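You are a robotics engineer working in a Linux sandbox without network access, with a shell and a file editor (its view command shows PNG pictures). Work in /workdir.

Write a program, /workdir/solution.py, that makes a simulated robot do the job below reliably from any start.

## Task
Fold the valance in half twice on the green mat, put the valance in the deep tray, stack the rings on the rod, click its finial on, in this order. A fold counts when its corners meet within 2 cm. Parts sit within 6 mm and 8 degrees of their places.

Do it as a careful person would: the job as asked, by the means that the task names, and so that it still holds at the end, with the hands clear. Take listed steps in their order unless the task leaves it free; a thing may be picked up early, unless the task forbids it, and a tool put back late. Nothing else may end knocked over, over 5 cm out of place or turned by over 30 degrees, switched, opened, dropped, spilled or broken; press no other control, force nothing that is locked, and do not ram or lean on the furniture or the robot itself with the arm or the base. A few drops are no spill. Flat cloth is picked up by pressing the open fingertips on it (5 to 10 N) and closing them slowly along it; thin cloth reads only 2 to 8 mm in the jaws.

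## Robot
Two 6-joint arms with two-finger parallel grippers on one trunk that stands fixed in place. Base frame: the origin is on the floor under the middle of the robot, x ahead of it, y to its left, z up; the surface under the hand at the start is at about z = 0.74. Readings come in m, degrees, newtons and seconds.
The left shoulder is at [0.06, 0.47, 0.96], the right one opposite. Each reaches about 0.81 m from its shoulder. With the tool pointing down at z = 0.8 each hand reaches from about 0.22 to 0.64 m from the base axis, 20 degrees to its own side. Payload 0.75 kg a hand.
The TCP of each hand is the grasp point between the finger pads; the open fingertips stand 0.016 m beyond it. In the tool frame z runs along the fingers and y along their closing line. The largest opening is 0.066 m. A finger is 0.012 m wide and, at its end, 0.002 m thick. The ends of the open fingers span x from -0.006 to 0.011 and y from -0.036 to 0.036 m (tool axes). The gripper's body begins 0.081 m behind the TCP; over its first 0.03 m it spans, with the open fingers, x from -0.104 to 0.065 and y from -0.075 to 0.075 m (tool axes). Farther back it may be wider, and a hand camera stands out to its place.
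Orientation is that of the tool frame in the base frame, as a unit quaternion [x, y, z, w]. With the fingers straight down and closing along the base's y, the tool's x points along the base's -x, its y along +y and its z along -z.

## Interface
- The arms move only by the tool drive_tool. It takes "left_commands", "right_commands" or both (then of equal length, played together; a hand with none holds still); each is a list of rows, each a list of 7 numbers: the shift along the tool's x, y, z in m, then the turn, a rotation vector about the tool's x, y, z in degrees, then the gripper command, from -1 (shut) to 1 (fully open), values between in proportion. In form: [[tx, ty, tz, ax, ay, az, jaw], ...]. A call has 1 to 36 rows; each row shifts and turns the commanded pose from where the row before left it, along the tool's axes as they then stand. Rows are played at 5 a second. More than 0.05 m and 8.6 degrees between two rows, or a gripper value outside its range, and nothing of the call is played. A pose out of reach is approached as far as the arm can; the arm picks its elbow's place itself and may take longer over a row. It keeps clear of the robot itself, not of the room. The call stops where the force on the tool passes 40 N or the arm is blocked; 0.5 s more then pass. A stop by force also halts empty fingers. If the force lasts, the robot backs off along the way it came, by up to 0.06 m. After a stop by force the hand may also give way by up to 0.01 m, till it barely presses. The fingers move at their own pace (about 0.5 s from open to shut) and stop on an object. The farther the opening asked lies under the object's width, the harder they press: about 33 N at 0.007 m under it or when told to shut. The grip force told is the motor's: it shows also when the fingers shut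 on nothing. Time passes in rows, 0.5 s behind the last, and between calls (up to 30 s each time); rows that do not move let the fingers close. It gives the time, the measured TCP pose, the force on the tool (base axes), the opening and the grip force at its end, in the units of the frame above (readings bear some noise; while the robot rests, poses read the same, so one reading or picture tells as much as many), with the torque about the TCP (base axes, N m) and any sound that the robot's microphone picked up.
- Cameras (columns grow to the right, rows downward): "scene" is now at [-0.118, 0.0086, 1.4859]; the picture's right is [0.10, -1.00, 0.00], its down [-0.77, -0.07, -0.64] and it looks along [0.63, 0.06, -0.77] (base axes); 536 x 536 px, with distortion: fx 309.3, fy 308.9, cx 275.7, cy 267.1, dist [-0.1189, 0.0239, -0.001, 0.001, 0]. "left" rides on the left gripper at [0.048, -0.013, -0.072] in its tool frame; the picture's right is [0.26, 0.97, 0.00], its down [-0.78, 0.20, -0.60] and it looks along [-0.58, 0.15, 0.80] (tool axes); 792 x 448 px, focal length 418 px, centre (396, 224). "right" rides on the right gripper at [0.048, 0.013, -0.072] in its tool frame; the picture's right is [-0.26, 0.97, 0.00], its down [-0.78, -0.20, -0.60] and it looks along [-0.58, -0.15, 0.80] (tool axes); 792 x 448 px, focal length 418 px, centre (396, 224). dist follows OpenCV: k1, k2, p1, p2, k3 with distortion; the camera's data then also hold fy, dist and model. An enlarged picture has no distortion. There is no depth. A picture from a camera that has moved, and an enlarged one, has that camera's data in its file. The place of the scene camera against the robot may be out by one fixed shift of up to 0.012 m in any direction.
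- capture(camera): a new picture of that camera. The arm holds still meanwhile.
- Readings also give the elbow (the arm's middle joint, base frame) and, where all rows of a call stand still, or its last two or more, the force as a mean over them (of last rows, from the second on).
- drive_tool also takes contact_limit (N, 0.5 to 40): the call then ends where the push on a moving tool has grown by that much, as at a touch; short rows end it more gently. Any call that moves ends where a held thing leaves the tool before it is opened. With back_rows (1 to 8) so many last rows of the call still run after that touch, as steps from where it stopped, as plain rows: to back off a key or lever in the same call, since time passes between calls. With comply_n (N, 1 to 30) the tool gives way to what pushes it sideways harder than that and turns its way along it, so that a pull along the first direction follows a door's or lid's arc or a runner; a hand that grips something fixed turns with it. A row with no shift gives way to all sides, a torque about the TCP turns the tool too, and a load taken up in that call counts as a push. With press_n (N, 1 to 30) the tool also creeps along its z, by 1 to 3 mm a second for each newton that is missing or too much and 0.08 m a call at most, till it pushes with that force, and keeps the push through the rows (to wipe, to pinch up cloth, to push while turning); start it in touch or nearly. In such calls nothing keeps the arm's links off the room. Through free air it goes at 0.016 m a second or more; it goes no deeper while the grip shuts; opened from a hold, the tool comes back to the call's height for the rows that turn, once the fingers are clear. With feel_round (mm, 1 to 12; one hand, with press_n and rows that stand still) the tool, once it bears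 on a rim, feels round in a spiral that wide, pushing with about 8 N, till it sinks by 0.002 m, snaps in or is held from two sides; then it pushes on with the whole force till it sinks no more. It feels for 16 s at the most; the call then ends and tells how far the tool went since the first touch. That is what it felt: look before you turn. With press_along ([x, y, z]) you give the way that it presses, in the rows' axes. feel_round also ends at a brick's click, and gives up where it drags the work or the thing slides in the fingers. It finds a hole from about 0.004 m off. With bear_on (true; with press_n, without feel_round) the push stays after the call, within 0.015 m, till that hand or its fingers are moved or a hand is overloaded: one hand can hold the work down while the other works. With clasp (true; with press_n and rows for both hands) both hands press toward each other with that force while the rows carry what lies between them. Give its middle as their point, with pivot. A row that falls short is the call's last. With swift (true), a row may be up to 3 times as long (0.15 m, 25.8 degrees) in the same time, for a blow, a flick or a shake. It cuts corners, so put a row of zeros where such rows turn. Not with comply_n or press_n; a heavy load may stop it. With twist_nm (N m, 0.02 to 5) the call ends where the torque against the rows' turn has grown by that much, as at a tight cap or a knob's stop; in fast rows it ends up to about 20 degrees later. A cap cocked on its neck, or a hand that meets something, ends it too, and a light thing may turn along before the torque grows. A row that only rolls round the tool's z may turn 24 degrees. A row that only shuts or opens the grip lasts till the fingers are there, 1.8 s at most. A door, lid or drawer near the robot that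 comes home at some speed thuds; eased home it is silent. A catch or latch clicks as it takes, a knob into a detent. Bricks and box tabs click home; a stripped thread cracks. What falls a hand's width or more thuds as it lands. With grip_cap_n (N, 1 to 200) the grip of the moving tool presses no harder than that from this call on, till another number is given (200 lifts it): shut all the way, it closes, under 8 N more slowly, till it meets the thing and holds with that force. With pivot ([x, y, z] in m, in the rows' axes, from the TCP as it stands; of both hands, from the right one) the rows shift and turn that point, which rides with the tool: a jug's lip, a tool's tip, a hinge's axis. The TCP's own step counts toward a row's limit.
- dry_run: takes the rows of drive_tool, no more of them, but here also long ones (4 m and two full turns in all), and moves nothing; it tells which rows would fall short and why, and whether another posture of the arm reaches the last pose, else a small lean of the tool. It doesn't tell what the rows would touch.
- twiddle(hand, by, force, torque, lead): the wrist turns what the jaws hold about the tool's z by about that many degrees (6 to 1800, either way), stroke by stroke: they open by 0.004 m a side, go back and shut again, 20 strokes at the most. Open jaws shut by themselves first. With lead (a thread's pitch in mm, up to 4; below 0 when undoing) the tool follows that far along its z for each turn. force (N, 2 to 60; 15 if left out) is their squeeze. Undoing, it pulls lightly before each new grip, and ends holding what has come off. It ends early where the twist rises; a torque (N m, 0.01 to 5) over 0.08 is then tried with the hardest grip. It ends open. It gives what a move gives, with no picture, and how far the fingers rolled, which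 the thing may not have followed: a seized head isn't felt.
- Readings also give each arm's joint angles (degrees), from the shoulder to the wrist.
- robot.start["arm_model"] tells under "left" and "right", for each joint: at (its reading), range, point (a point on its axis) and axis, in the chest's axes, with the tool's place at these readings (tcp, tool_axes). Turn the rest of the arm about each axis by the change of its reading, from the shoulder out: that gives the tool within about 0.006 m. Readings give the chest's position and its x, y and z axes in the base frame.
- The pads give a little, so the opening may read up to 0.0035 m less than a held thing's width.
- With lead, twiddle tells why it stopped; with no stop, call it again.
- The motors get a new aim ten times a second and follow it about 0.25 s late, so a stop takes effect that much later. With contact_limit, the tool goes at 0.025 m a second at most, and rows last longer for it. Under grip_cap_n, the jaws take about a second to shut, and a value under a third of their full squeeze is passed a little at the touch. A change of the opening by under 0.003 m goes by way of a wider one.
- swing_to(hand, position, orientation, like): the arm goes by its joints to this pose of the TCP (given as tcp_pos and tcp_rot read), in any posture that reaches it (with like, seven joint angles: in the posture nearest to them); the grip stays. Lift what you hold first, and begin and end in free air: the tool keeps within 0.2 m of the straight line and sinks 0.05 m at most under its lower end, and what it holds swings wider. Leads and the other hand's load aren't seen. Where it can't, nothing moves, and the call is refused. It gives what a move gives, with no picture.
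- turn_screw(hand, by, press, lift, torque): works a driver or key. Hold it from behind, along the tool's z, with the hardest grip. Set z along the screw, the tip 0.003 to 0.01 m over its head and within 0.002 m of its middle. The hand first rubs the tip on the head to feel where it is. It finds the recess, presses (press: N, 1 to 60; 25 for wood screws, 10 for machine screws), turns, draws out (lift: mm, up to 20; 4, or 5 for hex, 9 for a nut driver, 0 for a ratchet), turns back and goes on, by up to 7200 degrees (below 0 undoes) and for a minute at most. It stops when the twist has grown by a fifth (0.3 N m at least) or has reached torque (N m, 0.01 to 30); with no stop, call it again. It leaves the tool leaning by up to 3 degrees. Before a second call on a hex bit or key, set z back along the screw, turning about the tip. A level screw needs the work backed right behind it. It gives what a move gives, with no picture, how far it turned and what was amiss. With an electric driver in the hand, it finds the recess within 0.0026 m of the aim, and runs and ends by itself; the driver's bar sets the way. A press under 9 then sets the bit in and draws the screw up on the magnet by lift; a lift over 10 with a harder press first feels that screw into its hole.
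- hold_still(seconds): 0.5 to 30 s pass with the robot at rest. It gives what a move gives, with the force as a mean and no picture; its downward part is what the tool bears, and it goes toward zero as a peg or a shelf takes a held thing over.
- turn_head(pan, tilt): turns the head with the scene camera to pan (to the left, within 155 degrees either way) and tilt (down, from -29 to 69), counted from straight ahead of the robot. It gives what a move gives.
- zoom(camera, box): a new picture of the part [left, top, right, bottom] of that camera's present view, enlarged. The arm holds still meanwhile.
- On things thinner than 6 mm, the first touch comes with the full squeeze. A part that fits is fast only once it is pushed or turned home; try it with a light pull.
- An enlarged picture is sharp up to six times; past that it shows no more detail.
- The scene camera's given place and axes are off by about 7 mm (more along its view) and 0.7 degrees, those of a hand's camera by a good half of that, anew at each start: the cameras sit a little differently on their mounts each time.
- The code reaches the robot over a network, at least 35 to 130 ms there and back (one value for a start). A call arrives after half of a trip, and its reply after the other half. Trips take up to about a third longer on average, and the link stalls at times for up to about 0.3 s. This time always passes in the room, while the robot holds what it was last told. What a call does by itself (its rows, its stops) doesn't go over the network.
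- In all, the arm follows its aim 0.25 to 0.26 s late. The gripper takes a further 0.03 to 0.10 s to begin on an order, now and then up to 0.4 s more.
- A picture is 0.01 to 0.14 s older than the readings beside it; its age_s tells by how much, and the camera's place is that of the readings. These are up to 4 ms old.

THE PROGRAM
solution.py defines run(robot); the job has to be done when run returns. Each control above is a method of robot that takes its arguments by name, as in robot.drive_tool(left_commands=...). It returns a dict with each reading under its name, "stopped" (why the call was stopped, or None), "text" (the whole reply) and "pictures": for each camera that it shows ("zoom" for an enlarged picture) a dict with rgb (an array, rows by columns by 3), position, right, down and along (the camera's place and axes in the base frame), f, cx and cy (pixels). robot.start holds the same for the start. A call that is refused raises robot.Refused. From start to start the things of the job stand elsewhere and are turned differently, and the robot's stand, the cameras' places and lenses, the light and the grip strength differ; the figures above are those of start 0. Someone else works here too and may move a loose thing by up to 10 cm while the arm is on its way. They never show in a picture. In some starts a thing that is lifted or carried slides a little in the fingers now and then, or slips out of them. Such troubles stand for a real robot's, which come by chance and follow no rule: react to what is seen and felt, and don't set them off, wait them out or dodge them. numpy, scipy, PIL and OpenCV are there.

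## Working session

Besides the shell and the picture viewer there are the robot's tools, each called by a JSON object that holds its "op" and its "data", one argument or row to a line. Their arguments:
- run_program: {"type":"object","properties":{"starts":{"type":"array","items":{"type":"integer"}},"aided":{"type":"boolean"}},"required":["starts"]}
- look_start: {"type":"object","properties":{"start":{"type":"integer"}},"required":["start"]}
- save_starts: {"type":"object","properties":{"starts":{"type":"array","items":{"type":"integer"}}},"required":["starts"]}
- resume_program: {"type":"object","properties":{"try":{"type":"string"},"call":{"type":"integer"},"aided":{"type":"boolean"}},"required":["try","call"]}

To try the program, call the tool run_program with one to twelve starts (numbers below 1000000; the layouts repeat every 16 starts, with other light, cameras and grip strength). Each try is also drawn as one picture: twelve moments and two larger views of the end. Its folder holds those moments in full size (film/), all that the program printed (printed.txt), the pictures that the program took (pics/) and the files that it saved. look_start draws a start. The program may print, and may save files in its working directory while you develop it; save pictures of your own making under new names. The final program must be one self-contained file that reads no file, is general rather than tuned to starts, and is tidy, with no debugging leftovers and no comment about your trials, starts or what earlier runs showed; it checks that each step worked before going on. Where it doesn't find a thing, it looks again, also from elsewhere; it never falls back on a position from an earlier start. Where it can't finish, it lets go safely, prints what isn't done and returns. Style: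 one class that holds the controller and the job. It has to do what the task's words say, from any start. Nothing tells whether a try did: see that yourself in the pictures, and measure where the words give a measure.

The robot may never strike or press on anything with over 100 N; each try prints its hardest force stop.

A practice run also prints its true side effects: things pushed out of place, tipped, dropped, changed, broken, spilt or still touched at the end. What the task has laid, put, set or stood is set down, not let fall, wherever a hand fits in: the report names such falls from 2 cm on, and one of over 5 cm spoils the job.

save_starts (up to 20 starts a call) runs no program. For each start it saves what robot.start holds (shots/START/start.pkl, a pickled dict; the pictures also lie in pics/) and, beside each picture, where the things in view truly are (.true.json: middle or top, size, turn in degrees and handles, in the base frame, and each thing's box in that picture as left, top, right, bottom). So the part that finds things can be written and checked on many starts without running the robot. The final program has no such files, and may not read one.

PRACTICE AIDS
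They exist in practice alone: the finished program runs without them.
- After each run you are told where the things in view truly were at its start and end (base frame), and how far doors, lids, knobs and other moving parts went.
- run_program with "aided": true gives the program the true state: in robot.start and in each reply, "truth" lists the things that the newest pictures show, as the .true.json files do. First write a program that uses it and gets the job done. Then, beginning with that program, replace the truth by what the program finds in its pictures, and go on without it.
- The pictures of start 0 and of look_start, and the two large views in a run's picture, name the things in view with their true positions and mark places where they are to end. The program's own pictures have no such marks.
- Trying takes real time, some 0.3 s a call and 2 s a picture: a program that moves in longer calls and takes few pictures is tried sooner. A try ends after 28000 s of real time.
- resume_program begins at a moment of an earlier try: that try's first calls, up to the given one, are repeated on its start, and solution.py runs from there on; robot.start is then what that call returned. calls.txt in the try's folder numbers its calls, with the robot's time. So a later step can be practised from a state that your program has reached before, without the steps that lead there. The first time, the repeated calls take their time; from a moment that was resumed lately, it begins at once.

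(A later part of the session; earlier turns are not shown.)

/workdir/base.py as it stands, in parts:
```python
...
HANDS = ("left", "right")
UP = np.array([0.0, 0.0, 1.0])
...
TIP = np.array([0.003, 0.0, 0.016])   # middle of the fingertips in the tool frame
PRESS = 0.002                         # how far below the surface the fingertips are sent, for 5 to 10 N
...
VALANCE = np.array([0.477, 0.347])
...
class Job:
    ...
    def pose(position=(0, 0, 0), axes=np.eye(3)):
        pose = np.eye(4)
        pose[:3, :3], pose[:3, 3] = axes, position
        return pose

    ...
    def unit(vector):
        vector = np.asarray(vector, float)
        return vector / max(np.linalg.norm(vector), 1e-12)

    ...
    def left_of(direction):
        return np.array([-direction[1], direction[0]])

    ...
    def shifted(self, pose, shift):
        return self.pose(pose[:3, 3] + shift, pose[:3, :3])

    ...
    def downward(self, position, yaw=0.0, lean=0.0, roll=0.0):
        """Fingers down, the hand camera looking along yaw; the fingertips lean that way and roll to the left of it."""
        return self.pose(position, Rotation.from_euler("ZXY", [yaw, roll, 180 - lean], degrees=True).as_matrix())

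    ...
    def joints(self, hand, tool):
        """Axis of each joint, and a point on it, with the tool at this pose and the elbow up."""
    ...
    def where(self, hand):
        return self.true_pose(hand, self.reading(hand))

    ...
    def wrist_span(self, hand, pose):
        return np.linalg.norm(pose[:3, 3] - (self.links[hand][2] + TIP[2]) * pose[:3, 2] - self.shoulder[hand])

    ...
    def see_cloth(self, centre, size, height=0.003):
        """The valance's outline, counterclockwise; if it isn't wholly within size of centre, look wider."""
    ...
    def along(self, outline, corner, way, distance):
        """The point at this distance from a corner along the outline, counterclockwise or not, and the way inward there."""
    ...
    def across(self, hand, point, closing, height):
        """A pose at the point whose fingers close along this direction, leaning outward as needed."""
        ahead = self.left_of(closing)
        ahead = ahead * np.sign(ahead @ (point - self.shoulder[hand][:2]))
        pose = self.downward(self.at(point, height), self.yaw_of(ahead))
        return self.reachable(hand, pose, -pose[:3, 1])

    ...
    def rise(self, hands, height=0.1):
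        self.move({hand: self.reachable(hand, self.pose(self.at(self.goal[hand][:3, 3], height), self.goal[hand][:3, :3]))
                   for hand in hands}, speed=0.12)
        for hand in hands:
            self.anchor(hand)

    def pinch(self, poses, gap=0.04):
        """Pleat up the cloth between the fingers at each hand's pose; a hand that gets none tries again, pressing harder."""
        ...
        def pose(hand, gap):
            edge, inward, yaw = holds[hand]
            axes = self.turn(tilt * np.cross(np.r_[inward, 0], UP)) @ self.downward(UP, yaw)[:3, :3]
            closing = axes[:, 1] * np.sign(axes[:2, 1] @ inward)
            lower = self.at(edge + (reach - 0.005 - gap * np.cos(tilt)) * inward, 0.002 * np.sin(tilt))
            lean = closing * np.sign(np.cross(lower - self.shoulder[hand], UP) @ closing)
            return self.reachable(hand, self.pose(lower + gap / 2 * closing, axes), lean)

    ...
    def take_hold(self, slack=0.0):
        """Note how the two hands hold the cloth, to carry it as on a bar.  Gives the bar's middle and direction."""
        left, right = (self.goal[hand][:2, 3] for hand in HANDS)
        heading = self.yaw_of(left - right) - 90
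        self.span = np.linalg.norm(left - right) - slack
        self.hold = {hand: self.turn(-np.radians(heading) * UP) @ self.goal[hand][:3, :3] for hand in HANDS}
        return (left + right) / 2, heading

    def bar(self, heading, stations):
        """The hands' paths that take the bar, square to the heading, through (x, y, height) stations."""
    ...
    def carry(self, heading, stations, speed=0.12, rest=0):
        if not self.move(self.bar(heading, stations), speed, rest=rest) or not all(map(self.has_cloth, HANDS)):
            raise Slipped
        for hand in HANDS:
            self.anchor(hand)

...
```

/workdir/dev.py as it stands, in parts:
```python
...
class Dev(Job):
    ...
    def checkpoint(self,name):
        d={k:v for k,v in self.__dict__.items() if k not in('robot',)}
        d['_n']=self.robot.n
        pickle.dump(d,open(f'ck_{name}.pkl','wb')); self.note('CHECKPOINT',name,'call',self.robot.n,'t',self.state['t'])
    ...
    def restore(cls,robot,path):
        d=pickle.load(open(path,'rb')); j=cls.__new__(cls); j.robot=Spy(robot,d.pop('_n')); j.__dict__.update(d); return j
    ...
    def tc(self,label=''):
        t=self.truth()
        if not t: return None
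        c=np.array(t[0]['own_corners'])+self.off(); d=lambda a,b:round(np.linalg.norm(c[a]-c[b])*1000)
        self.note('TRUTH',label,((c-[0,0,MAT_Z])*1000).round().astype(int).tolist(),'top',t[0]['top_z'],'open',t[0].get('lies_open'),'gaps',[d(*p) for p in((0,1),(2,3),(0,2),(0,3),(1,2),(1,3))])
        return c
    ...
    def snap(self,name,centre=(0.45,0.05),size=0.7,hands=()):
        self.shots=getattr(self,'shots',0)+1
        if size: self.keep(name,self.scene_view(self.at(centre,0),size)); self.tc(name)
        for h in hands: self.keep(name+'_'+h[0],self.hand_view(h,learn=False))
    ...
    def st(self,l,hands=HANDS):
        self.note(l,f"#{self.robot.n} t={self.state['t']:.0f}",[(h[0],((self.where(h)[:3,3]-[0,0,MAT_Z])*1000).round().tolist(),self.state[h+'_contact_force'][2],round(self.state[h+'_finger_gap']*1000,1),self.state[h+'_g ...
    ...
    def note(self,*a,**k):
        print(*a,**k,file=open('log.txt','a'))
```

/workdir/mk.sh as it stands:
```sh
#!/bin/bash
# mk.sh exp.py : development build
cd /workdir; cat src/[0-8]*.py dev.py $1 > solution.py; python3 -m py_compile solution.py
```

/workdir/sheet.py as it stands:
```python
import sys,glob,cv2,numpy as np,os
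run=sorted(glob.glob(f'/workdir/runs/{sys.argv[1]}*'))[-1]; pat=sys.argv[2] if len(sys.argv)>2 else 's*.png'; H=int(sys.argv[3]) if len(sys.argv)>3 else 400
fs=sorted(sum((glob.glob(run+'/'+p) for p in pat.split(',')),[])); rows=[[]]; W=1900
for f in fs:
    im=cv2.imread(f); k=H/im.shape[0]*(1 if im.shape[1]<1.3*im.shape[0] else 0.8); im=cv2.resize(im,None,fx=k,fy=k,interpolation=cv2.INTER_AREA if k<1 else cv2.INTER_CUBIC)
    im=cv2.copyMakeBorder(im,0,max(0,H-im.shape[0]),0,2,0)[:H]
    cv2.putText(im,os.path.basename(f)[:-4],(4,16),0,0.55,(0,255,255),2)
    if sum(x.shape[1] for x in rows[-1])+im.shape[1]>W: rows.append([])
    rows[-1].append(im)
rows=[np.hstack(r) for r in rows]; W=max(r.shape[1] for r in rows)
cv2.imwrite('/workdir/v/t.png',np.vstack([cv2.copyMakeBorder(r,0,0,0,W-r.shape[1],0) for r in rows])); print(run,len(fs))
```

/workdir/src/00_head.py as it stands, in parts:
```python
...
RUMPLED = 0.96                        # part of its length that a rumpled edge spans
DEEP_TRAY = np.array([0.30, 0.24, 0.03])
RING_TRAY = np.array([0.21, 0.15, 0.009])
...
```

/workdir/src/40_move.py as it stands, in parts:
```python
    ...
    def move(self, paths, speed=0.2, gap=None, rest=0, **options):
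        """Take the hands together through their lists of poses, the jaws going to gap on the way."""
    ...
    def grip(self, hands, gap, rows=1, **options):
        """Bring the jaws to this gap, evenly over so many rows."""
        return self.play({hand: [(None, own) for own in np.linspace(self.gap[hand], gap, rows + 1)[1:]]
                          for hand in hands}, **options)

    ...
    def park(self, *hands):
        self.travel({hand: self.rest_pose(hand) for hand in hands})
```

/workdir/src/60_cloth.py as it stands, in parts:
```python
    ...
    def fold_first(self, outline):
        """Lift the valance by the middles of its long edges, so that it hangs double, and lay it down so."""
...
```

```bash
cd /workdir; for r in runs/048_start*; do echo $r; cut -c1-220 $r/log.txt; done
```

```text
runs/048_start0
lane 0.035 0.25
CHECKPOINT cal call 22 t 16.5
TRUTH cloth [[377, 35, 2], [329, -189, 5], [423, 83, 14], [551, 301, 2]] top 0.766 open 0.6 gaps [229, 253, 68, 318, 288, 538]
corners [[330.0, -190.0], [619.0, 55.0], [548.0, 300.0], [259.0, 85.0]]
flat? 0.11662080768664612 0.6092533169063064
[array([449. ,  52.4]), array([ 350.2, -156.7])]
pinched #28 t=28 [('l', [448.0, 55.0, 1.0], 3.4, 2.4, 7.8), ('r', [351.0, -154.0, 0.0], 13.3, 2.7, 8.2)]
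TRUTH hang [[227, -135, 67], [230, -125, 481], [207, 201, 487], [250, 192, 67]] top 1.26 open 0.1 gaps [414, 422, 538, 328, 327, 522]
TRUTH cloth [[274, -140, 1], [744, -136, 4], [691, 199, 3], [291, 209, 2]] top 0.761 open 0.92 gaps [470, 400, 537, 349, 339, 569]
corners [[273.0, -140.0], [736.0, -141.0], [735.0, 199.0], [290.0, 208.0]]
flat? 0.031497927914284296 0.9609924006837929
CHECKPOINT flat call 38 t 49.2
pinched #43 t=59 [('l', [528.0, 195.0, 0.0], 8.1, 2.7, 9.3), ('r', [513.0, -123.0, 1.0], 5.4, 2.4, 8.6)]
TRUTH hang [[217, -149, 26], [235, -138, 28], [245, 212, 28], [219, 199, 28]] top 1.006 open 0.07 gaps [21, 29, 362, 348, 350, 337]
CHECKPOINT fold1 call 51 t 75.3
TRUTH cloth [[267, -155, 1], [278, -145, 1], [285, 208, 1], [265, 194, 15]] top 0.76 open 0.5 gaps [15, 28, 363, 349, 353, 340]
corners [[266.0, -155.0], [509.0, -146.0], [503.0, 214.0], [280.0, 205.0]]
pinched #62 t=97 [('l', [483.0, 28.0, 2.0], 5.8, 2.4, 8.1), ('r', [275.0, 37.0, 1.0], 7.8, 2.7, 8.1)]
TRUTH hang [[265, 201, 14], [269, 213, 26], [268, 227, 27], [272, 242, 45]] top 0.939 open 0.1 gaps [17, 24, 29, 52, 14, 35]
CHECKPOINT fold2 call 70 t 114.9
TRUTH cloth [[264, 184, 1], [268, 187, 2], [265, 197, 1], [276, 186, 10]] top 0.77 open 0.25 gaps [5, 18, 13, 15, 10, 11]
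corners [[259.0, 23.0], [504.0, 26.0], [510.0, 196.0], [264.0, 196.0]]
wall #75 t=123 [('r', [447.0, -231.0, 15.0], 4.1, 4.6, 32.9)]
tray (array([ 0.4, -0.3]), np.float64(-12.0)) (array([ 0.4, -0.1]), np.float64(-0.5))
scooped #85 t=146 [('l', [278.0, 36.0, 2.0], 0.7, 2.4, 13.7), ('r', [482.0, 37.0, 6.0], 2.2, 1.9, 13.7)]
TRUTH hang [[272, -38, 23], [269, -30, 41], [274, -28, 37], [276, -12, 58]] top 0.955 open 0.09 gaps [20, 26, 17, 44, 7, 26]
TRUTH cloth [[272, -55, 6], [264, -67, 8], [263, -43, 6], [275, -55, 14]] top 0.776 open 0.26 gaps [15, 19, 15, 9, 24, 17]
corners [[274.0, -226.0], [497.0, -213.0], [509.0, -34.0], [263.0, -44.0]]
wall #98 t=177 [('r', [385.0, -15.0, 16.0], 2.9, 4.6, 32.8)]
TRUTH cloth [[327, -247, 6], [317, -257, 8], [320, -233, 6], [330, -247, 14]] top 0.776 open 0.26 gaps [14, 19, 16, 9, 24, 17]
corners [[295.0, -418.0], [518.0, -453.0], [565.0, -278.0], [320.0, -234.0]]
runs/048_start1
lane 0.035 0.25
CHECKPOINT cal call 22 t 16.6
TRUTH cloth [[374, -11, 2], [326, -234, 5], [420, 38, 14], [548, 255, 2]] top 0.766 open 0.6 gaps [228, 252, 68, 318, 288, 537]
corners [[328.0, -237.0], [616.0, 9.0], [545.0, 254.0], [256.0, 37.0]]
flat? 0.1150179533934374 0.6103830984178421
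[array([446.6,   6.7]), array([ 348.1, -203.5])]
STOP #27 t=26 l n=6 at [447.4   3.5   2.9] err [0. 0. 0.] [0. 0. 0.] F [-1.8, 1.8, 0.8] gap 14.3 0.1  stopped in row 4 (right hand): the held thing left the tool; the commanded pose is now the measured one
STOP #27 t=26 r n=6 at [ 349.1 -203.2    1.3] err [0. 0. 0.] [0. 0. 0.] F [-1.2, -0.9, 4.6] gap 14.3 0.1  stopped in row 4 (right hand): the held thing left the tool; the commanded pose is now the measured one
STOP #28 t=28 l n=2 at [447.3   3.    3. ] err [0. 0. 0.] [0. 0. 0.] F [0.9, -1.0, 0.3] gap 2.7 1.8  stopped in row 2 (right hand): the held thing left the tool; the commanded pose is now the measured one
STOP #28 t=28 r n=2 at [ 349.1 -202.7    1.4] err [0. 0. 0.] [0. 0. 0.] F [0.2, 0.1, 4.7] gap 3.2 1.6  stopped in row 2 (right hand): the held thing left the tool; the commanded pose is now the measured one
pinched #29 t=30 [('l', [446.0, 4.0, 3.0], 0.7, 2.5, 11.3), ('r', [349.0, -203.0, 1.0], 3.6, 2.5, 8.2)]
TRUTH hang [[244, -134, 60], [236, -118, 491], [204, 207, 490], [244, 204, 66]] top 1.262 open 0.1 gaps [431, 426, 550, 338, 327, 533]
TRUTH cloth [[272, -133, 1], [743, -127, 4], [708, 203, 10], [292, 215, 4]] top 0.769 open 0.95 gaps [471, 416, 551, 349, 332, 566]
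corners [[271.0, -134.0], [741.0, -128.0], [742.0, 200.0], [292.0, 214.0]]
flat? 0.02694756822011929 0.972145188011184
CHECKPOINT flat call 41 t 52.1
pinched #46 t=71 [('l', [531.0, 200.0, 1.0], 2.7, 2.7, 8.2), ('r', [512.0, -121.0, 1.0], 3.4, 2.5, 7.9)]
TRUTH hang [[208, -154, 29], [225, -139, 30], [243, 209, 28], [217, 195, 28]] top 1.006 open 0.09 gaps [23, 30, 365, 349, 348, 334]
CHECKPOINT fold1 call 54 t 88.2
TRUTH cloth [[255, -151, 3], [259, -140, 1], [258, 213, 1], [259, 198, 3]] top 0.754 open 0.51 gaps [12, 15, 364, 349, 353, 338]
corners [[255.0, -152.0], [500.0, -146.0], [499.0, 215.0], [256.0, 212.0]]
pinched #65 t=113 [('l', [475.0, 30.0, 2.0], 6.0, 2.2, 8.1), ('r', [265.0, 31.0, 1.0], 4.7, 2.7, 8.2)]
TRUTH hang [[255, 199, 22], [258, 208, 30], [263, 213, 30], [270, 231, 34]] top 0.94 open 0.09 gaps [12, 20, 18, 37, 7, 26]
CHECKPOINT fold2 call 73 t 131.5
TRUTH cloth [[254, 183, 1], [257, 184, 2], [256, 193, 1], [273, 194, 7]] top 0.767 open 0.26 gaps [3, 18, 10, 23, 9, 20]
corners [[248.0, 26.0], [495.0, 25.0], [505.0, 195.0], [256.0, 193.0]]
wall #78 t=140 [('r', [412.0, -254.0, 16.0], 0.3, 4.5, 33.0)]
tray (array([ 0.4, -0.4]), np.float64(2.5)) (array([ 0.4, -0.1]), np.float64(0.0))
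scooped #88 t=162 [('l', [271.0, 33.0, 7.0], 3.0, 5.3, 13.8), ('r', [476.0, 38.0, 13.0], 2.6, 3.5, 14.5)]
TRUTH hang [[250, -49, 42], [255, -36, 43], [265, -35, 35], [272, -17, 45]] top 0.953 open 0.07 gaps [14, 22, 22, 39, 13, 26]
TRUTH cloth [[249, -68, 6], [255, -64, 8], [252, -55, 6], [265, -58, 13]] top 0.775 open 0.25 gaps [7, 15, 13, 20, 10, 13]
corners [[260.0, -229.0], [500.0, -211.0], [498.0, -43.0], [251.0, -56.0]]
wall #101 t=188 [('r', [371.0, -15.0, 16.0], 5.7, 4.5, 33.7)]
TRUTH cloth [[293, -311, 6], [299, -308, 7], [295, -298, 6], [309, -301, 13]] top 0.775 open 0.26 gaps [7, 16, 13, 20, 11, 14]
corners [[312.0, -480.0], [549.0, -451.0], [542.0, -282.0], [295.0, -299.0]]
runs/048_start6
lane 0.05842949629488487 0.267
CHECKPOINT cal call 22 t 16.9
TRUTH cloth [[425, 91, 2], [377, -132, 5], [471, 140, 14], [599, 358, 2]] top 0.766 open 0.6 gaps [228, 253, 68, 319, 288, 538]
corners [[378.0, -135.0], [667.0, 112.0], [596.0, 357.0], [307.0, 142.0]]
flat? 0.11654427473728263 0.6106459059863124
[array([498.2, 108.9]), array([ 398. , -100.7])]
pinched #28 t=29 [('l', [498.0, 108.0, 1.0], 4.0, 2.6, 7.8), ('r', [401.0, -98.0, 2.0], 5.3, 2.6, 8.0)]
STOP #32 t=36 l n=8 at [235.9 200.6 496.5] err [20.9 -0.3 -3.5] [-2.6 -0.5  0.2] F [1.5, -0.8, 0.5] gap 2.6 8.0  
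STOP #32 t=36 r n=8 at [214.2 -85.4 500.5] err [-0.8 -1.3  0.5] [ 0.1 -0.1  0.1] F [0.2, -1.3, -1.1] gap 2.6 8.0  
    TEXT ['left hand out of reach, approached as far as the arm can: row 4 (row 4: joint 5 at its end (1 is at the shoulder); short by 0.021 m and 2.0 degrees)']
TRUTH failed [[188, -114, 57], [234, -101, 500], [223, 230, 491], [171, 225, 67]] top 1.261 open 0.11 gaps [446, 427, 555, 340, 331, 546]
```

```bash
cd /workdir; python3 sheet.py 048_start0 's*.png' 380
```

```text
/workdir/runs/048_start0 10
```

View /workdir/v/t.png

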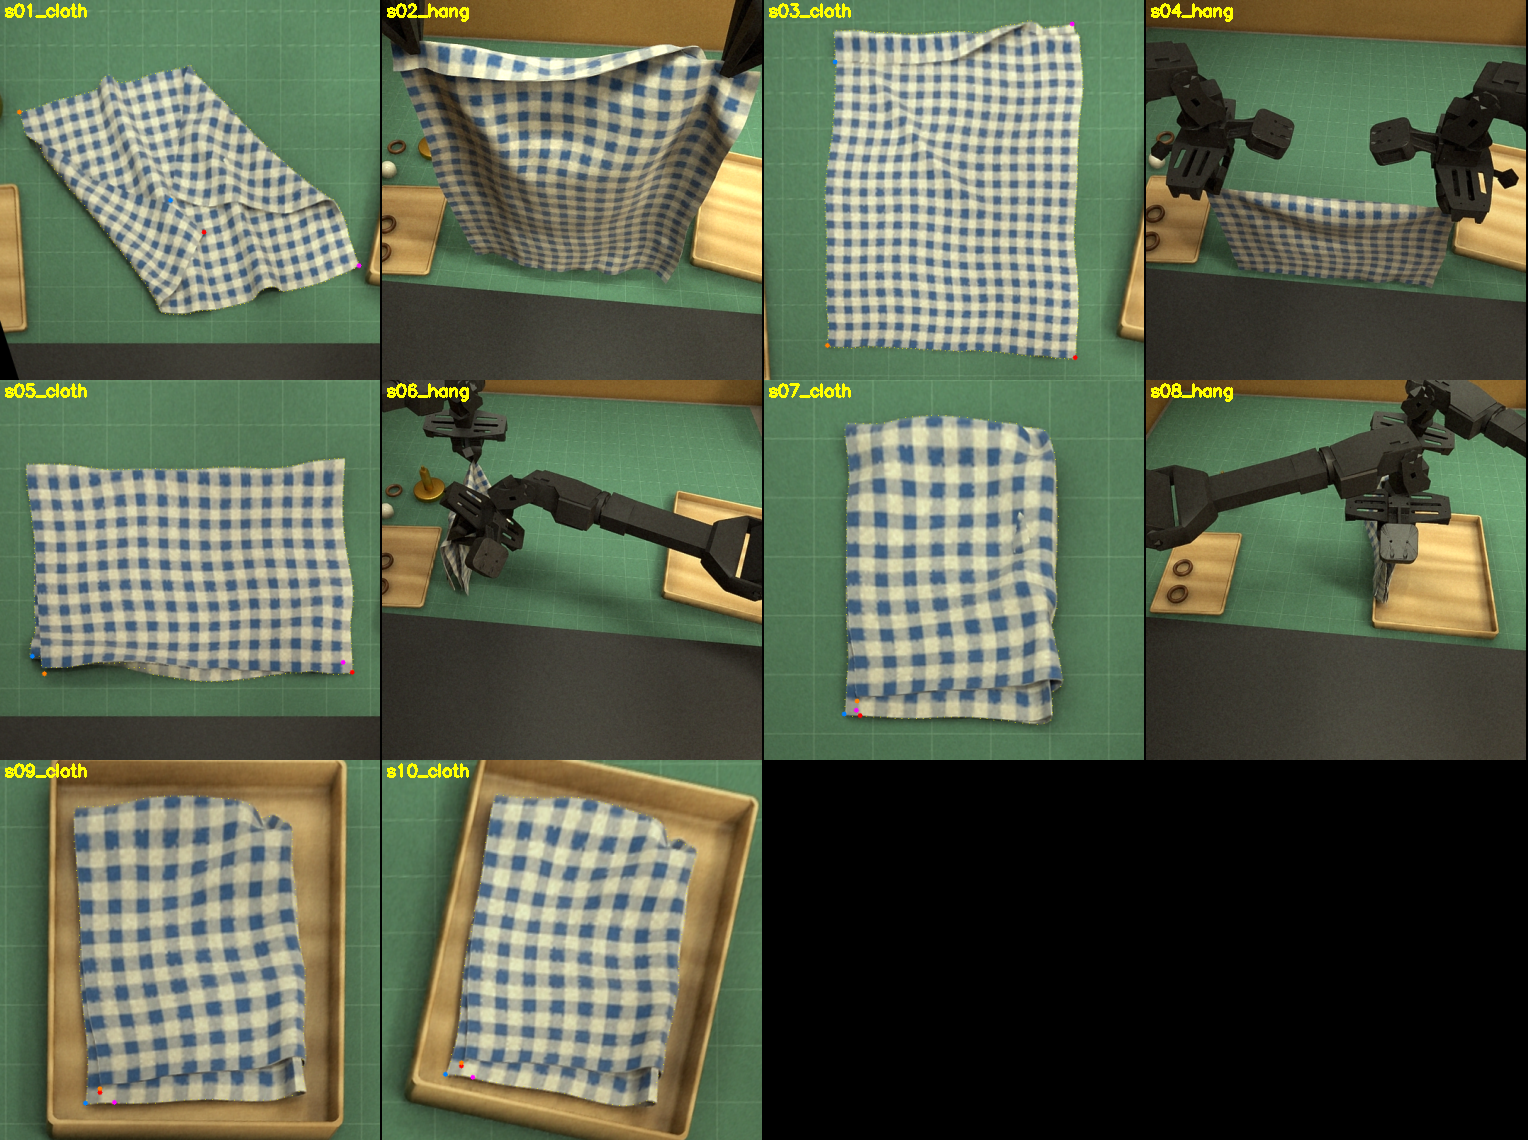

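```bash
cd /workdir; cat > e34.py <<'E'
def run(robot):
    j=Dev.restore(robot,'/workdir/runs/048_start1/ck_flat.pkl'); self=j
    outline=j.see_cloth((0.5,j.lane),0.7)
    corners = self.corners(outline)
    edges = {hand: self.along(outline, corners[index], way, VALANCE[0] / 2) for hand, index, way in (("left", 3, -1), ("right", 0, 1))}
    self.pinch({hand: self.across(hand, point + 0.016 * inward, self.left_of(inward), -PRESS) for hand, (point, inward) in edges.items()})
    middle, hd = self.take_hold(-0.004); j.note(middle*1000,hd,j.span)
    def T(l): j.robot.capture(camera='scene'); j.tc(l)
    self.carry(0, [(middle[0] - 0.015, self.lane, 0.1)], 0.15); T('0.1')
    self.carry(0, [(middle[0] - 0.065, self.lane, 0.27)], 0.15); T('0.27')
    self.carry(0, [(0.35, self.lane, 0.28)], 0.15); T('back')
    for i in range(2): j.robot.hold_still(seconds=1.5); T('wait')
    j.snap('hang',(0.55,0.03),0.8)
    self.carry(0, [(0.35, self.lane, 0.32),(0.35, self.lane, 0.28)]*2, 0.24); T('shaken')
    self.carry(0, [(0.35, self.lane+0.03, 0.28),(0.35, self.lane, 0.28)]*2, 0.2,rest=4); T('side')
    j.span+=0.008; self.carry(0, [(0.35, self.lane, 0.28)], 0.2,rest=4); T('taut'); j.st('taut'); j.snap('taut',(0.55,0.03),0.8)
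    j.span-=0.03; self.carry(0, [(0.35, self.lane, 0.28)], 0.2,rest=4); T('slack')
    j.span+=0.025; self.carry(0, [(0.35, self.lane, 0.28)], 0.2,rest=4); T('again')
E
./mk.sh e34.py
```

```text
(no output)
```

{"op": "resume_program", "data": {
  "try": "048_start1",
  "call": 41,
  "aided": true
}}

```text
start 1: the program ran to its end; ended at 81 s after 28 calls; force stops 0; side effects: cafe curtain is still touched; picture: runs/049_start1/film.png
truly, at the start (base frame, m): valance middle [0.434, 0.012, 0.746], its own corners [[0.379, -0.011, 0.742], [0.331, -0.234, 0.745], [0.425, 0.038, 0.754], [0.553, 0.255, 0.742]], 60% lying open; green mat top [0.612, 0.019, 0.74], turned -90.0 degrees; order tray top [0.424, -0.367, 0.745], turned -87.0 degrees; curtain ring rod middle [0.518, 0.31, 0.785], turned -88.0 degrees; curtain ring middle [0.314, 0.292, 0.75], turned 15.0 degrees; curtain ring middle [0.425, 0.269, 0.75], turned -77.0 degrees; curtain ring middle [0.402, 0.348, 0.75], turned -133.0 degrees; curtain ring middle [0.417, 0.468, 0.745], turned -103.0 degrees; curtain ring middle [0.626, 0.294, 0.745], turned 119.0 degrees; ball finial middle [0.306, 0.545, 0.755], turned 1.0 degrees; curtain ring tray middle [0.35, 0.316, 0.744], turned -91.0 degrees; deep tray middle [0.424, -0.367, 0.755], turned -87.0 degrees
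truly, at the end (base frame, m): valance middle [0.356, 0.03, 0.909], its own corners [[0.342, -0.15, 0.796], [0.359, -0.135, 0.797], [0.372, 0.213, 0.799], [0.351, 0.198, 0.797]], 7% lying open; green mat top [0.612, 0.019, 0.74], turned -90.0 degrees; order tray top [0.424, -0.367, 0.745], turned -87.0 degrees; curtain ring rod middle [0.518, 0.31, 0.785], turned -88.0 degrees; curtain ring middle [0.314, 0.292, 0.75], turned 15.0 degrees; curtain ring middle [0.425, 0.269, 0.75], turned -77.0 degrees; curtain ring middle [0.402, 0.348, 0.75], turned -133.0 degrees; curtain ring middle [0.417, 0.468, 0.745], turned -103.0 degrees; ball finial middle [0.306, 0.545, 0.755], turned 1.0 degrees; curtain ring tray middle [0.35, 0.316, 0.744], turned -91.0 degrees; deep tray middle [0.424, -0.367, 0.755], turned -87.0 degrees
```

```bash
cd /workdir; cut -c1-220 runs/049*/log.txt; python3 sheet.py 049 's*.png' 450
```

```text
TRUTH cloth [[272, -133, 1], [743, -127, 4], [708, 203, 10], [292, 215, 4]] top 0.769 open 0.95 gaps [471, 416, 551, 349, 332, 566]
corners [[271.0, -134.0], [743.0, -126.0], [742.0, 200.0], [292.0, 214.0]]
pinched #47 t=63 [('l', [532.0, 199.0, 1.0], 3.5, 2.7, 8.2), ('r', [511.0, -121.0, 2.0], 3.0, 2.7, 8.5)]
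[519.5  38.8] -3.406223701950182 0.32703950310503305
TRUTH 0.1 [[318, -147, 1], [683, -132, 5], [629, 207, 10], [327, 200, 4]] top 0.853 open 0.72 gaps [365, 302, 471, 347, 343, 487]
TRUTH 0.27 [[432, -152, 49], [458, -140, 50], [464, 208, 44], [448, 192, 44]] top 1.026 open 0.06 gaps [29, 23, 361, 344, 348, 332]
TRUTH back [[322, -151, 58], [340, -135, 58], [352, 213, 59], [327, 198, 59]] top 1.036 open 0.09 gaps [24, 29, 365, 349, 348, 333]
TRUTH wait [[339, -151, 56], [355, -135, 57], [366, 213, 59], [344, 198, 58]] top 1.036 open 0.07 gaps [23, 27, 365, 349, 348, 333]
TRUTH wait [[337, -151, 56], [354, -135, 57], [366, 213, 59], [344, 198, 58]] top 1.036 open 0.07 gaps [23, 27, 365, 349, 348, 333]
TRUTH hang [[337, -151, 56], [354, -135, 57], [366, 213, 59], [344, 198, 58]] top 1.036 open 0.07 gaps [23, 27, 365, 349, 348, 333]
TRUTH shaken [[338, -156, 58], [354, -140, 59], [365, 208, 53], [343, 193, 52]] top 1.035 open 0.08 gaps [23, 27, 365, 349, 348, 333]
TRUTH side [[336, -151, 55], [353, -136, 56], [364, 212, 57], [345, 196, 56]] top 1.034 open 0.07 gaps [23, 25, 364, 347, 348, 332]
TRUTH taut [[336, -151, 59], [353, -138, 60], [365, 210, 58], [347, 193, 57]] top 1.037 open 0.05 gaps [21, 25, 362, 344, 348, 331]
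taut #64 t=77 [('l', [352.0, 201.0, 280.0], 0.3, 2.7, 7.8), ('r', [349.0, -132.0, 283.0], -0.9, 2.7, 8.9)]
TRUTH taut [[336, -151, 59], [353, -138, 60], [365, 209, 58], [347, 193, 57]] top 1.037 open 0.05 gaps [21, 24, 361, 344, 347, 331]
TRUTH slack [[336, -152, 57], [358, -134, 59], [380, 211, 60], [346, 196, 57]] top 1.034 open 0.11 gaps [28, 37, 366, 348, 346, 330]
TRUTH again [[337, -150, 56], [354, -135, 57], [368, 213, 59], [348, 198, 57]] top 1.035 open 0.07 gaps [23, 25, 364, 348, 348, 333]
/workdir/runs/049_start1 3
```

View /workdir/v/t.png

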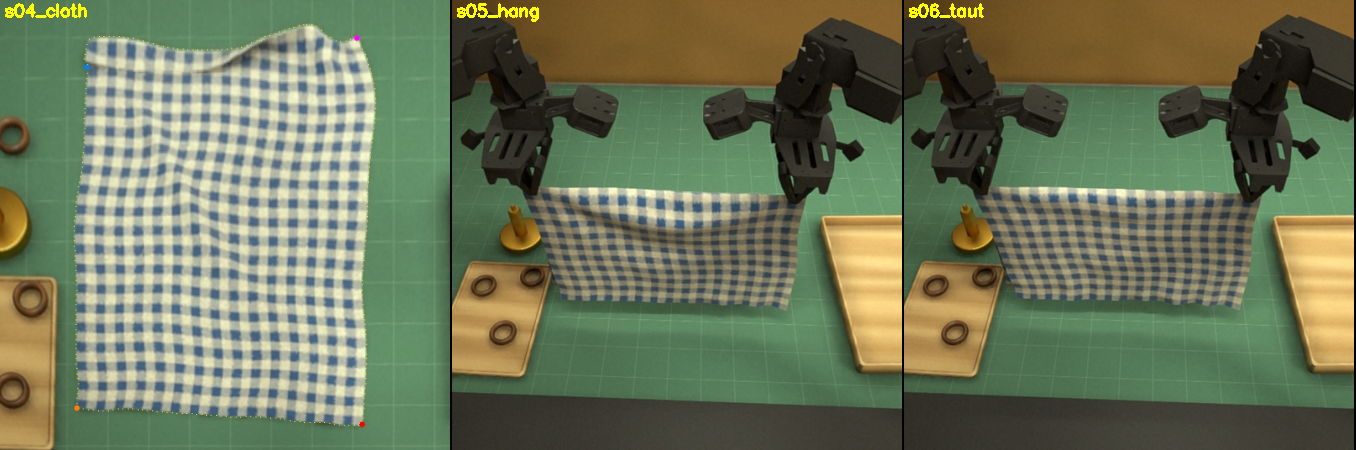

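```bash
cd /workdir; cat > e35.py <<'E'
def run(robot):
    j=Dev.restore(robot,'/workdir/runs/048_start1/ck_flat.pkl'); self=j
    def T(l): j.robot.capture(camera='scene'); j.tc(l)
    outline=j.see_cloth((0.5,j.lane),0.7)
    corners = self.corners(outline)
    edges = {hand: self.along(outline, corners[index], way, d) for hand, index, way, d in (("left", 3, -1, 0.03), ("right", 0, 1,VALANCE[0] / 2))}
    self.pinch({hand: self.across(hand, point + 0.016 * inward, self.left_of(inward), -PRESS) for hand, (point, inward) in edges.items()})
    j.grip(HANDS,0.0,2,grip_cap_n=20)
    d=j.unit(j.goal['left'][:3,3]-j.goal['right'][:3,3]); G=dict(j.goal)
    for s in (0,0.01,0.02,0.03,0.04,0.01):
        j.move({'left':j.shifted(G['left'],d*s/2+0.02*UP),'right':j.shifted(G['right'],-d*s/2+0.02*UP)},speed=0.04,rest=2)
        j.note(s,np.linalg.norm(j.where('left')[:3,3]-j.where('right')[:3,3])*1000,[(round(j.state[h+'_contact_force']@d,1),j.state[h+'_finger_gap']) for h in HANDS]); T('pull')
    j.snap('pulled',(0.45,0.03),0.6)
    j.move({h:j.shifted(j.goal[h],-0.012*UP) for h in HANDS}); j.grip(HANDS,0.035,3); j.rise(HANDS); j.park(*HANDS)
    outline=j.see_cloth((0.5,j.lane),0.7)
    corners = self.corners(outline)
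    edges = {hand: self.along(outline, corners[index], way, VALANCE[0] / 2) for hand, index, way in (("left", 3, -1), ("right", 0, 1))}
    self.pinch({hand: self.across(hand, point + 0.016 * inward, self.left_of(inward), -PRESS) for hand, (point, inward) in edges.items()})
    middle, hd = self.take_hold(-0.004); j.note(middle*1000,hd,j.span)
    self.carry(0, [(middle[0] - 0.015, self.lane, 0.1)], 0.15)
    self.carry(0, [(middle[0] - 0.065, self.lane, 0.27)], 0.15,rest=6); T('0.27')
E
./mk.sh e35.py
```

```text
(no output)
```

{"op": "resume_program", "data": {
  "try": "048_start1",
  "call": 41,
  "aided": true
}}

```text
start 1: the program ran to its end; ended at 93 s after 33 calls; force stops 0; side effects: cafe curtain is still touched; picture: runs/050_start1/film.png
truly, at the start (base frame, m): valance middle [0.434, 0.012, 0.746], its own corners [[0.379, -0.011, 0.742], [0.331, -0.234, 0.745], [0.425, 0.038, 0.754], [0.553, 0.255, 0.742]], 60% lying open; green mat top [0.612, 0.019, 0.74], turned -90.0 degrees; order tray top [0.424, -0.367, 0.745], turned -87.0 degrees; curtain ring rod middle [0.518, 0.31, 0.785], turned -88.0 degrees; curtain ring middle [0.314, 0.292, 0.75], turned 15.0 degrees; curtain ring middle [0.425, 0.269, 0.75], turned -77.0 degrees; curtain ring middle [0.402, 0.348, 0.75], turned -133.0 degrees; curtain ring middle [0.417, 0.468, 0.745], turned -103.0 degrees; curtain ring middle [0.626, 0.294, 0.745], turned 119.0 degrees; ball finial middle [0.306, 0.545, 0.755], turned 1.0 degrees; curtain ring tray middle [0.35, 0.316, 0.744], turned -91.0 degrees; deep tray middle [0.424, -0.367, 0.755], turned -87.0 degrees
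truly, at the end (base frame, m): valance middle [0.476, 0.029, 0.905], its own corners [[0.456, -0.148, 0.78], [0.489, -0.139, 0.825], [0.487, 0.211, 0.817], [0.467, 0.191, 0.757]], 8% lying open; green mat top [0.612, 0.019, 0.74], turned -90.0 degrees; order tray top [0.424, -0.367, 0.745], turned -87.0 degrees; curtain ring rod middle [0.518, 0.31, 0.785], turned -88.0 degrees; curtain ring middle [0.314, 0.292, 0.75], turned 15.0 degrees; curtain ring middle [0.425, 0.269, 0.75], turned -77.0 degrees; curtain ring middle [0.402, 0.348, 0.75], turned -133.0 degrees; curtain ring middle [0.417, 0.468, 0.745], turned -103.0 degrees; curtain ring middle [0.626, 0.294, 0.745], turned 119.0 degrees; ball finial middle [0.306, 0.545, 0.755], turned 1.0 degrees; curtain ring tray middle [0.35, 0.316, 0.744], turned -91.0 degrees; deep tray middle [0.424, -0.367, 0.755], turned -87.0 degrees
```

```bash
cd /workdir; cut -c1-220 runs/050*/log.txt; python3 sheet.py 050 's*.png' 450
```

```text
TRUTH cloth [[272, -133, 1], [743, -127, 4], [708, 203, 10], [292, 215, 4]] top 0.769 open 0.95 gaps [471, 416, 551, 349, 332, 566]
corners [[271.0, -134.0], [743.0, -126.0], [742.0, 200.0], [292.0, 214.0]]
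pinched #47 t=63 [('l', [324.0, 196.0, 0.0], 3.5, 2.7, 8.4), ('r', [510.0, -119.0, 2.0], 5.7, 2.7, 8.7)]
0 367.12216829865724 [(np.float64(-1.4), 0.0025), (np.float64(0.6), 0.0025)]
TRUTH pull [[302, -137, 2], [739, -136, 5], [696, 204, 10], [315, 216, 4]] top 0.772 open 0.88 gaps [437, 381, 521, 353, 343, 551]
0.01 374.28383746755884 [(np.float64(-2.5), 0.0025), (np.float64(2.2), 0.0025)]
TRUTH pull [[304, -133, 3], [739, -136, 5], [692, 203, 10], [313, 219, 5]] top 0.772 open 0.88 gaps [435, 379, 513, 352, 342, 555]
0.02 381.2546228726914 [(np.float64(-3.2), 0.0025), (np.float64(1.3), 0.0025)]
TRUTH pull [[306, -127, 2], [739, -136, 5], [688, 202, 10], [311, 224, 5]] top 0.772 open 0.86 gaps [433, 378, 504, 351, 342, 559]
0.03 387.98591166889344 [(np.float64(-3.7), 0.0025), (np.float64(2.8), 0.0025)]
TRUTH pull [[308, -122, 1], [738, -135, 6], [683, 202, 10], [310, 228, 6]] top 0.773 open 0.84 gaps [430, 374, 496, 350, 341, 561]
0.04 393.2093945277976 [(np.float64(-4.3), 0.0025), (np.float64(3.0), 0.0025)]
TRUTH pull [[308, -118, 1], [738, -135, 6], [679, 202, 12], [308, 231, 6]] top 0.773 open 0.84 gaps [430, 372, 490, 349, 342, 565]
0.01 377.7359398620752 [(np.float64(2.3), 0.0025), (np.float64(-0.3), 0.0025)]
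TRUTH pull [[315, -129, 1], [738, -135, 6], [679, 202, 12], [314, 220, 6]] top 0.774 open 0.84 gaps [423, 365, 492, 349, 342, 553]
TRUTH pulled [[315, -129, 1], [738, -135, 6], [679, 202, 12], [314, 220, 6]] top 0.774 open 0.84 gaps [423, 365, 492, 349, 342, 553]
TRUTH cloth [[301, -129, 2], [738, -135, 6], [680, 203, 13], [291, 213, 1]] top 0.769 open 0.87 gaps [437, 389, 504, 342, 343, 567]
corners [[300.0, -130.0], [725.0, -140.0], [711.0, 202.0], [290.0, 211.0]]
pinched #71 t=89 [('l', [528.0, 192.0, 0.0], 4.3, 2.7, 8.1), ('r', [542.0, -122.0, 2.0], 7.9, 3.2, 12.2)]
[533.4  35.1] 2.5787743785802633 0.3190488627000712
TRUTH 0.27 [[451, -148, 40], [483, -140, 85], [483, 211, 77], [463, 191, 17]] top 1.032 open 0.08 gaps [56, 66, 362, 340, 351, 339]
/workdir/runs/050_start1 3
```

```bash
cd /workdir; cat >> dev.py <<'E'
def variant(*options):
    import fcntl
    with open('/workdir/v/variant.txt','r+') as f:
        fcntl.flock(f,fcntl.LOCK_EX); k=int(f.read()); f.seek(0); f.write(str(k+1))
    print('variant',options[k%len(options)],file=open('log.txt','a')); return options[k%len(options)]
E
python3 - <<'E'
p='/workdir/src/60_cloth.py'; s=open(p).read()
s=s.replace("way, VALANCE[0] / 2)","way, VALANCE[0] / 2 + way * SKEW)")
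open(p,'w').write(s)
p='/workdir/src/00_head.py'; s=open(p).read()
s=s.replace("DEEP_TRAY =","SKEW = 0.004\nDEEP_TRAY =")
open(p,'w').write(s)
E
cat > e36.py <<'E'
def run(robot):
    global SKEW
    SKEW=variant(0.004,0.008)
    j=Dev.restore(robot,'/workdir/runs/048_start1/ck_flat.pkl'); self=j
    j.fold_first(j.see_cloth((0.5,j.lane),0.7)); j.checkpoint('fold1')
    j.see_cloth((0.38,j.lane),0.5)
E
echo 0 > v/variant.txt; ./mk.sh e36.py
```

```text
(no output)
```

{"op": "resume_program", "data": {
  "try": "048_start1",
  "call": 41,
  "aided": true
}}

```text
start 1: the program ran to its end; ended at 85 s after 15 calls; force stops 0; side effects: none; picture: runs/051_start1/film.png
truly, at the start (base frame, m): valance middle [0.434, 0.012, 0.746], its own corners [[0.379, -0.011, 0.742], [0.331, -0.234, 0.745], [0.425, 0.038, 0.754], [0.553, 0.255, 0.742]], 60% lying open; green mat top [0.612, 0.019, 0.74], turned -90.0 degrees; order tray top [0.424, -0.367, 0.745], turned -87.0 degrees; curtain ring rod middle [0.518, 0.31, 0.785], turned -88.0 degrees; curtain ring middle [0.314, 0.292, 0.75], turned 15.0 degrees; curtain ring middle [0.425, 0.269, 0.75], turned -77.0 degrees; curtain ring middle [0.402, 0.348, 0.75], turned -133.0 degrees; curtain ring middle [0.417, 0.468, 0.745], turned -103.0 degrees; curtain ring middle [0.626, 0.294, 0.745], turned 119.0 degrees; ball finial middle [0.306, 0.545, 0.755], turned 1.0 degrees; curtain ring tray middle [0.35, 0.316, 0.744], turned -91.0 degrees; deep tray middle [0.424, -0.367, 0.755], turned -87.0 degrees
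truly, at the end (base frame, m): valance middle [0.375, 0.032, 0.742], its own corners [[0.26, -0.15, 0.743], [0.263, -0.138, 0.741], [0.262, 0.215, 0.741], [0.262, 0.2, 0.743]], 52% lying open; green mat top [0.612, 0.019, 0.74], turned -90.0 degrees; order tray top [0.424, -0.367, 0.745], turned -87.0 degrees; curtain ring rod middle [0.518, 0.31, 0.785], turned -88.0 degrees; curtain ring middle [0.314, 0.292, 0.75], turned 15.0 degrees; curtain ring middle [0.425, 0.269, 0.75], turned -77.0 degrees; curtain ring middle [0.402, 0.348, 0.75], turned -133.0 degrees; curtain ring middle [0.417, 0.468, 0.745], turned -103.0 degrees; curtain ring middle [0.626, 0.294, 0.745], turned 119.0 degrees; ball finial middle [0.306, 0.545, 0.755], turned 1.0 degrees; curtain ring tray middle [0.35, 0.316, 0.744], turned -91.0 degrees; deep tray middle [0.424, -0.367, 0.755], turned -87.0 degrees; bobbin case middle [0.35, -0.62, 0.747], turned -90.0 degrees; hem guide middle [0.275, -0.664, 0.748], turned -90.0 degrees; bobbin cover middle [0.445, -0.625, 0.758], turned -90.0 degrees; wound bobbin middle [0.35, -0.69, 0.746], turned -90.0 degrees
```

{"op": "resume_program", "data": {
  "try": "048_start1",
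  "call": 41,
  "aided": true
}}

```text
start 1: the program ran to its end; ended at 84 s after 15 calls; force stops 0; side effects: none; picture: runs/052_start1/film.png
truly, at the start (base frame, m): valance middle [0.434, 0.012, 0.746], its own corners [[0.379, -0.011, 0.742], [0.331, -0.234, 0.745], [0.425, 0.038, 0.754], [0.553, 0.255, 0.742]], 60% lying open; green mat top [0.612, 0.019, 0.74], turned -90.0 degrees; order tray top [0.424, -0.367, 0.745], turned -87.0 degrees; curtain ring rod middle [0.518, 0.31, 0.785], turned -88.0 degrees; curtain ring middle [0.314, 0.292, 0.75], turned 15.0 degrees; curtain ring middle [0.425, 0.269, 0.75], turned -77.0 degrees; curtain ring middle [0.402, 0.348, 0.75], turned -133.0 degrees; curtain ring middle [0.417, 0.468, 0.745], turned -103.0 degrees; curtain ring middle [0.626, 0.294, 0.745], turned 119.0 degrees; ball finial middle [0.306, 0.545, 0.755], turned 1.0 degrees; curtain ring tray middle [0.35, 0.316, 0.744], turned -91.0 degrees; deep tray middle [0.424, -0.367, 0.755], turned -87.0 degrees
truly, at the end (base frame, m): valance middle [0.376, 0.032, 0.743], its own corners [[0.263, -0.146, 0.76], [0.28, -0.14, 0.755], [0.261, 0.212, 0.741], [0.269, 0.204, 0.744]], 50% lying open; green mat top [0.612, 0.019, 0.74], turned -90.0 degrees; order tray top [0.424, -0.367, 0.745], turned -87.0 degrees; curtain ring rod middle [0.518, 0.31, 0.785], turned -88.0 degrees; curtain ring middle [0.314, 0.292, 0.75], turned 15.0 degrees; curtain ring middle [0.425, 0.269, 0.75], turned -77.0 degrees; curtain ring middle [0.402, 0.348, 0.75], turned -133.0 degrees; curtain ring middle [0.417, 0.468, 0.745], turned -103.0 degrees; curtain ring middle [0.626, 0.294, 0.745], turned 119.0 degrees; ball finial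 middle [0.306, 0.545, 0.755], turned 1.0 degrees; curtain ring tray middle [0.35, 0.316, 0.744], turned -91.0 degrees; deep tray middle [0.424, -0.367, 0.755], turned -87.0 degrees; bobbin case middle [0.35, -0.62, 0.747], turned -90.0 degrees; hem guide middle [0.275, -0.664, 0.748], turned -90.0 degrees; bobbin cover middle [0.445, -0.625, 0.758], turned -90.0 degrees; wound bobbin middle [0.35, -0.69, 0.746], turned -90.0 degrees
```

```bash
cd /workdir; cut -c1-220 runs/05[12]*/log.txt
```

```text
variant 0.004
TRUTH cloth [[272, -133, 1], [743, -127, 4], [708, 203, 10], [292, 215, 4]] top 0.769 open 0.95 gaps [471, 416, 551, 349, 332, 566]
corners [[271.0, -134.0], [743.0, -126.0], [742.0, 200.0], [292.0, 214.0]]
pinched #47 t=68 [('l', [529.0, 198.0, 1.0], 3.2, 2.7, 8.2), ('r', [514.0, -121.0, 2.0], 3.2, 2.5, 8.8)]
TRUTH hang [[209, -152, 29], [225, -138, 30], [241, 211, 28], [221, 197, 27]] top 1.007 open 0.08 gaps [21, 24, 364, 349, 349, 335]
CHECKPOINT fold1 call 55 t 84.5
TRUTH cloth [[255, -150, 3], [258, -138, 1], [257, 215, 1], [257, 200, 3]] top 0.754 open 0.52 gaps [13, 15, 365, 350, 353, 338]
corners [[255.0, -151.0], [499.0, -144.0], [498.0, 218.0], [255.0, 213.0]]
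variant 0.008
TRUTH cloth [[272, -133, 1], [743, -127, 4], [708, 203, 10], [292, 215, 4]] top 0.769 open 0.95 gaps [471, 416, 551, 349, 332, 566]
corners [[271.0, -134.0], [743.0, -126.0], [742.0, 200.0], [292.0, 214.0]]
pinched #47 t=67 [('l', [524.0, 200.0, 1.0], 4.3, 2.2, 8.3), ('r', [518.0, -121.0, 1.0], 4.0, 2.2, 8.0)]
TRUTH hang [[217, -149, 28], [231, -140, 29], [232, 210, 27], [211, 199, 28]] top 0.997 open 0.09 gaps [17, 24, 359, 348, 350, 340]
CHECKPOINT fold1 call 55 t 84.0
TRUTH cloth [[258, -146, 20], [275, -140, 15], [256, 212, 1], [264, 204, 4]] top 0.768 open 0.5 gaps [19, 12, 359, 350, 353, 344]
corners [[267.0, -150.0], [496.0, -141.0], [499.0, 213.0], [255.0, 211.0]]
```

```bash
cd /workdir; cat src/[0-8]*.py > base.py; python3 - <<'E'
import pickle,numpy as np
from base import *
np.set_printoptions(precision=3,suppress=True,linewidth=200)
d=pickle.load(open('runs/048_start1/ck_cal.pkl','rb')); j=Job.__new__(Job); j.__dict__.update(d)
st=pickle.load(open('shots/0/start.pkl','rb')); print(st['arm_model']['left']['range'],j.links)
j.hold={hand: j.downward(UP, yaw)[:3, :3] for hand, yaw in zip(HANDS, (-90, 90))}; j.span=0.285
for lane in (0.035,0.048,0.06):
  P=j.bar(0,[(0.215,lane,0.5),(0.235,lane,0.46),(0.7,lane,0.02),(0.705,lane,0.07)])
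  for h in HANDS:
    print(lane,h,[(round(np.degrees(np.arccos(-p[2,2]))),round(j.wrist_span(h,p),3),round(np.degrees(np.arccos(j.joints(h,p@j.pose(-TIP))[3][0]@p[:3,2])))) for p in P[h]])
E
```

```text
[[-175.0, 175.0], [-104.0, 70.0], [0.0, 0.0], [2.0, 178.0], [-175.0, 175.0], [-105.0, 126.0], [-175.0, 175.0]] {'left': array([0.306, 0.3  , 0.2  ]), 'right': array([0.306, 0.3  , 0.2  ])}
0.035 left [(9, np.float64(0.578), 123), (0, np.float64(0.569), 123), (36, np.float64(0.577), 34), (38, np.float64(0.576), 36)]
0.035 right [(22, np.float64(0.578), 109), (13, np.float64(0.576), 112), (48, np.float64(0.578), 19), (49, np.float64(0.577), 23)]
0.048 left [(7, np.float64(0.576), 125), (0, np.float64(0.562), 122), (35, np.float64(0.575), 34), (36, np.float64(0.577), 39)]
0.048 right [(25, np.float64(0.575), 105), (15, np.float64(0.578), 110), (51, np.float64(0.578), 15), (52, np.float64(0.577), 19)]
0.06 left [(4, np.float64(0.577), 128), (0, np.float64(0.557), 122), (33, np.float64(0.576), 37), (35, np.float64(0.575), 39)]
0.06 right [(27, np.float64(0.575), 103), (18, np.float64(0.576), 107), (55, np.float64(0.577), 10), (55, np.float64(0.576), 15)]
```

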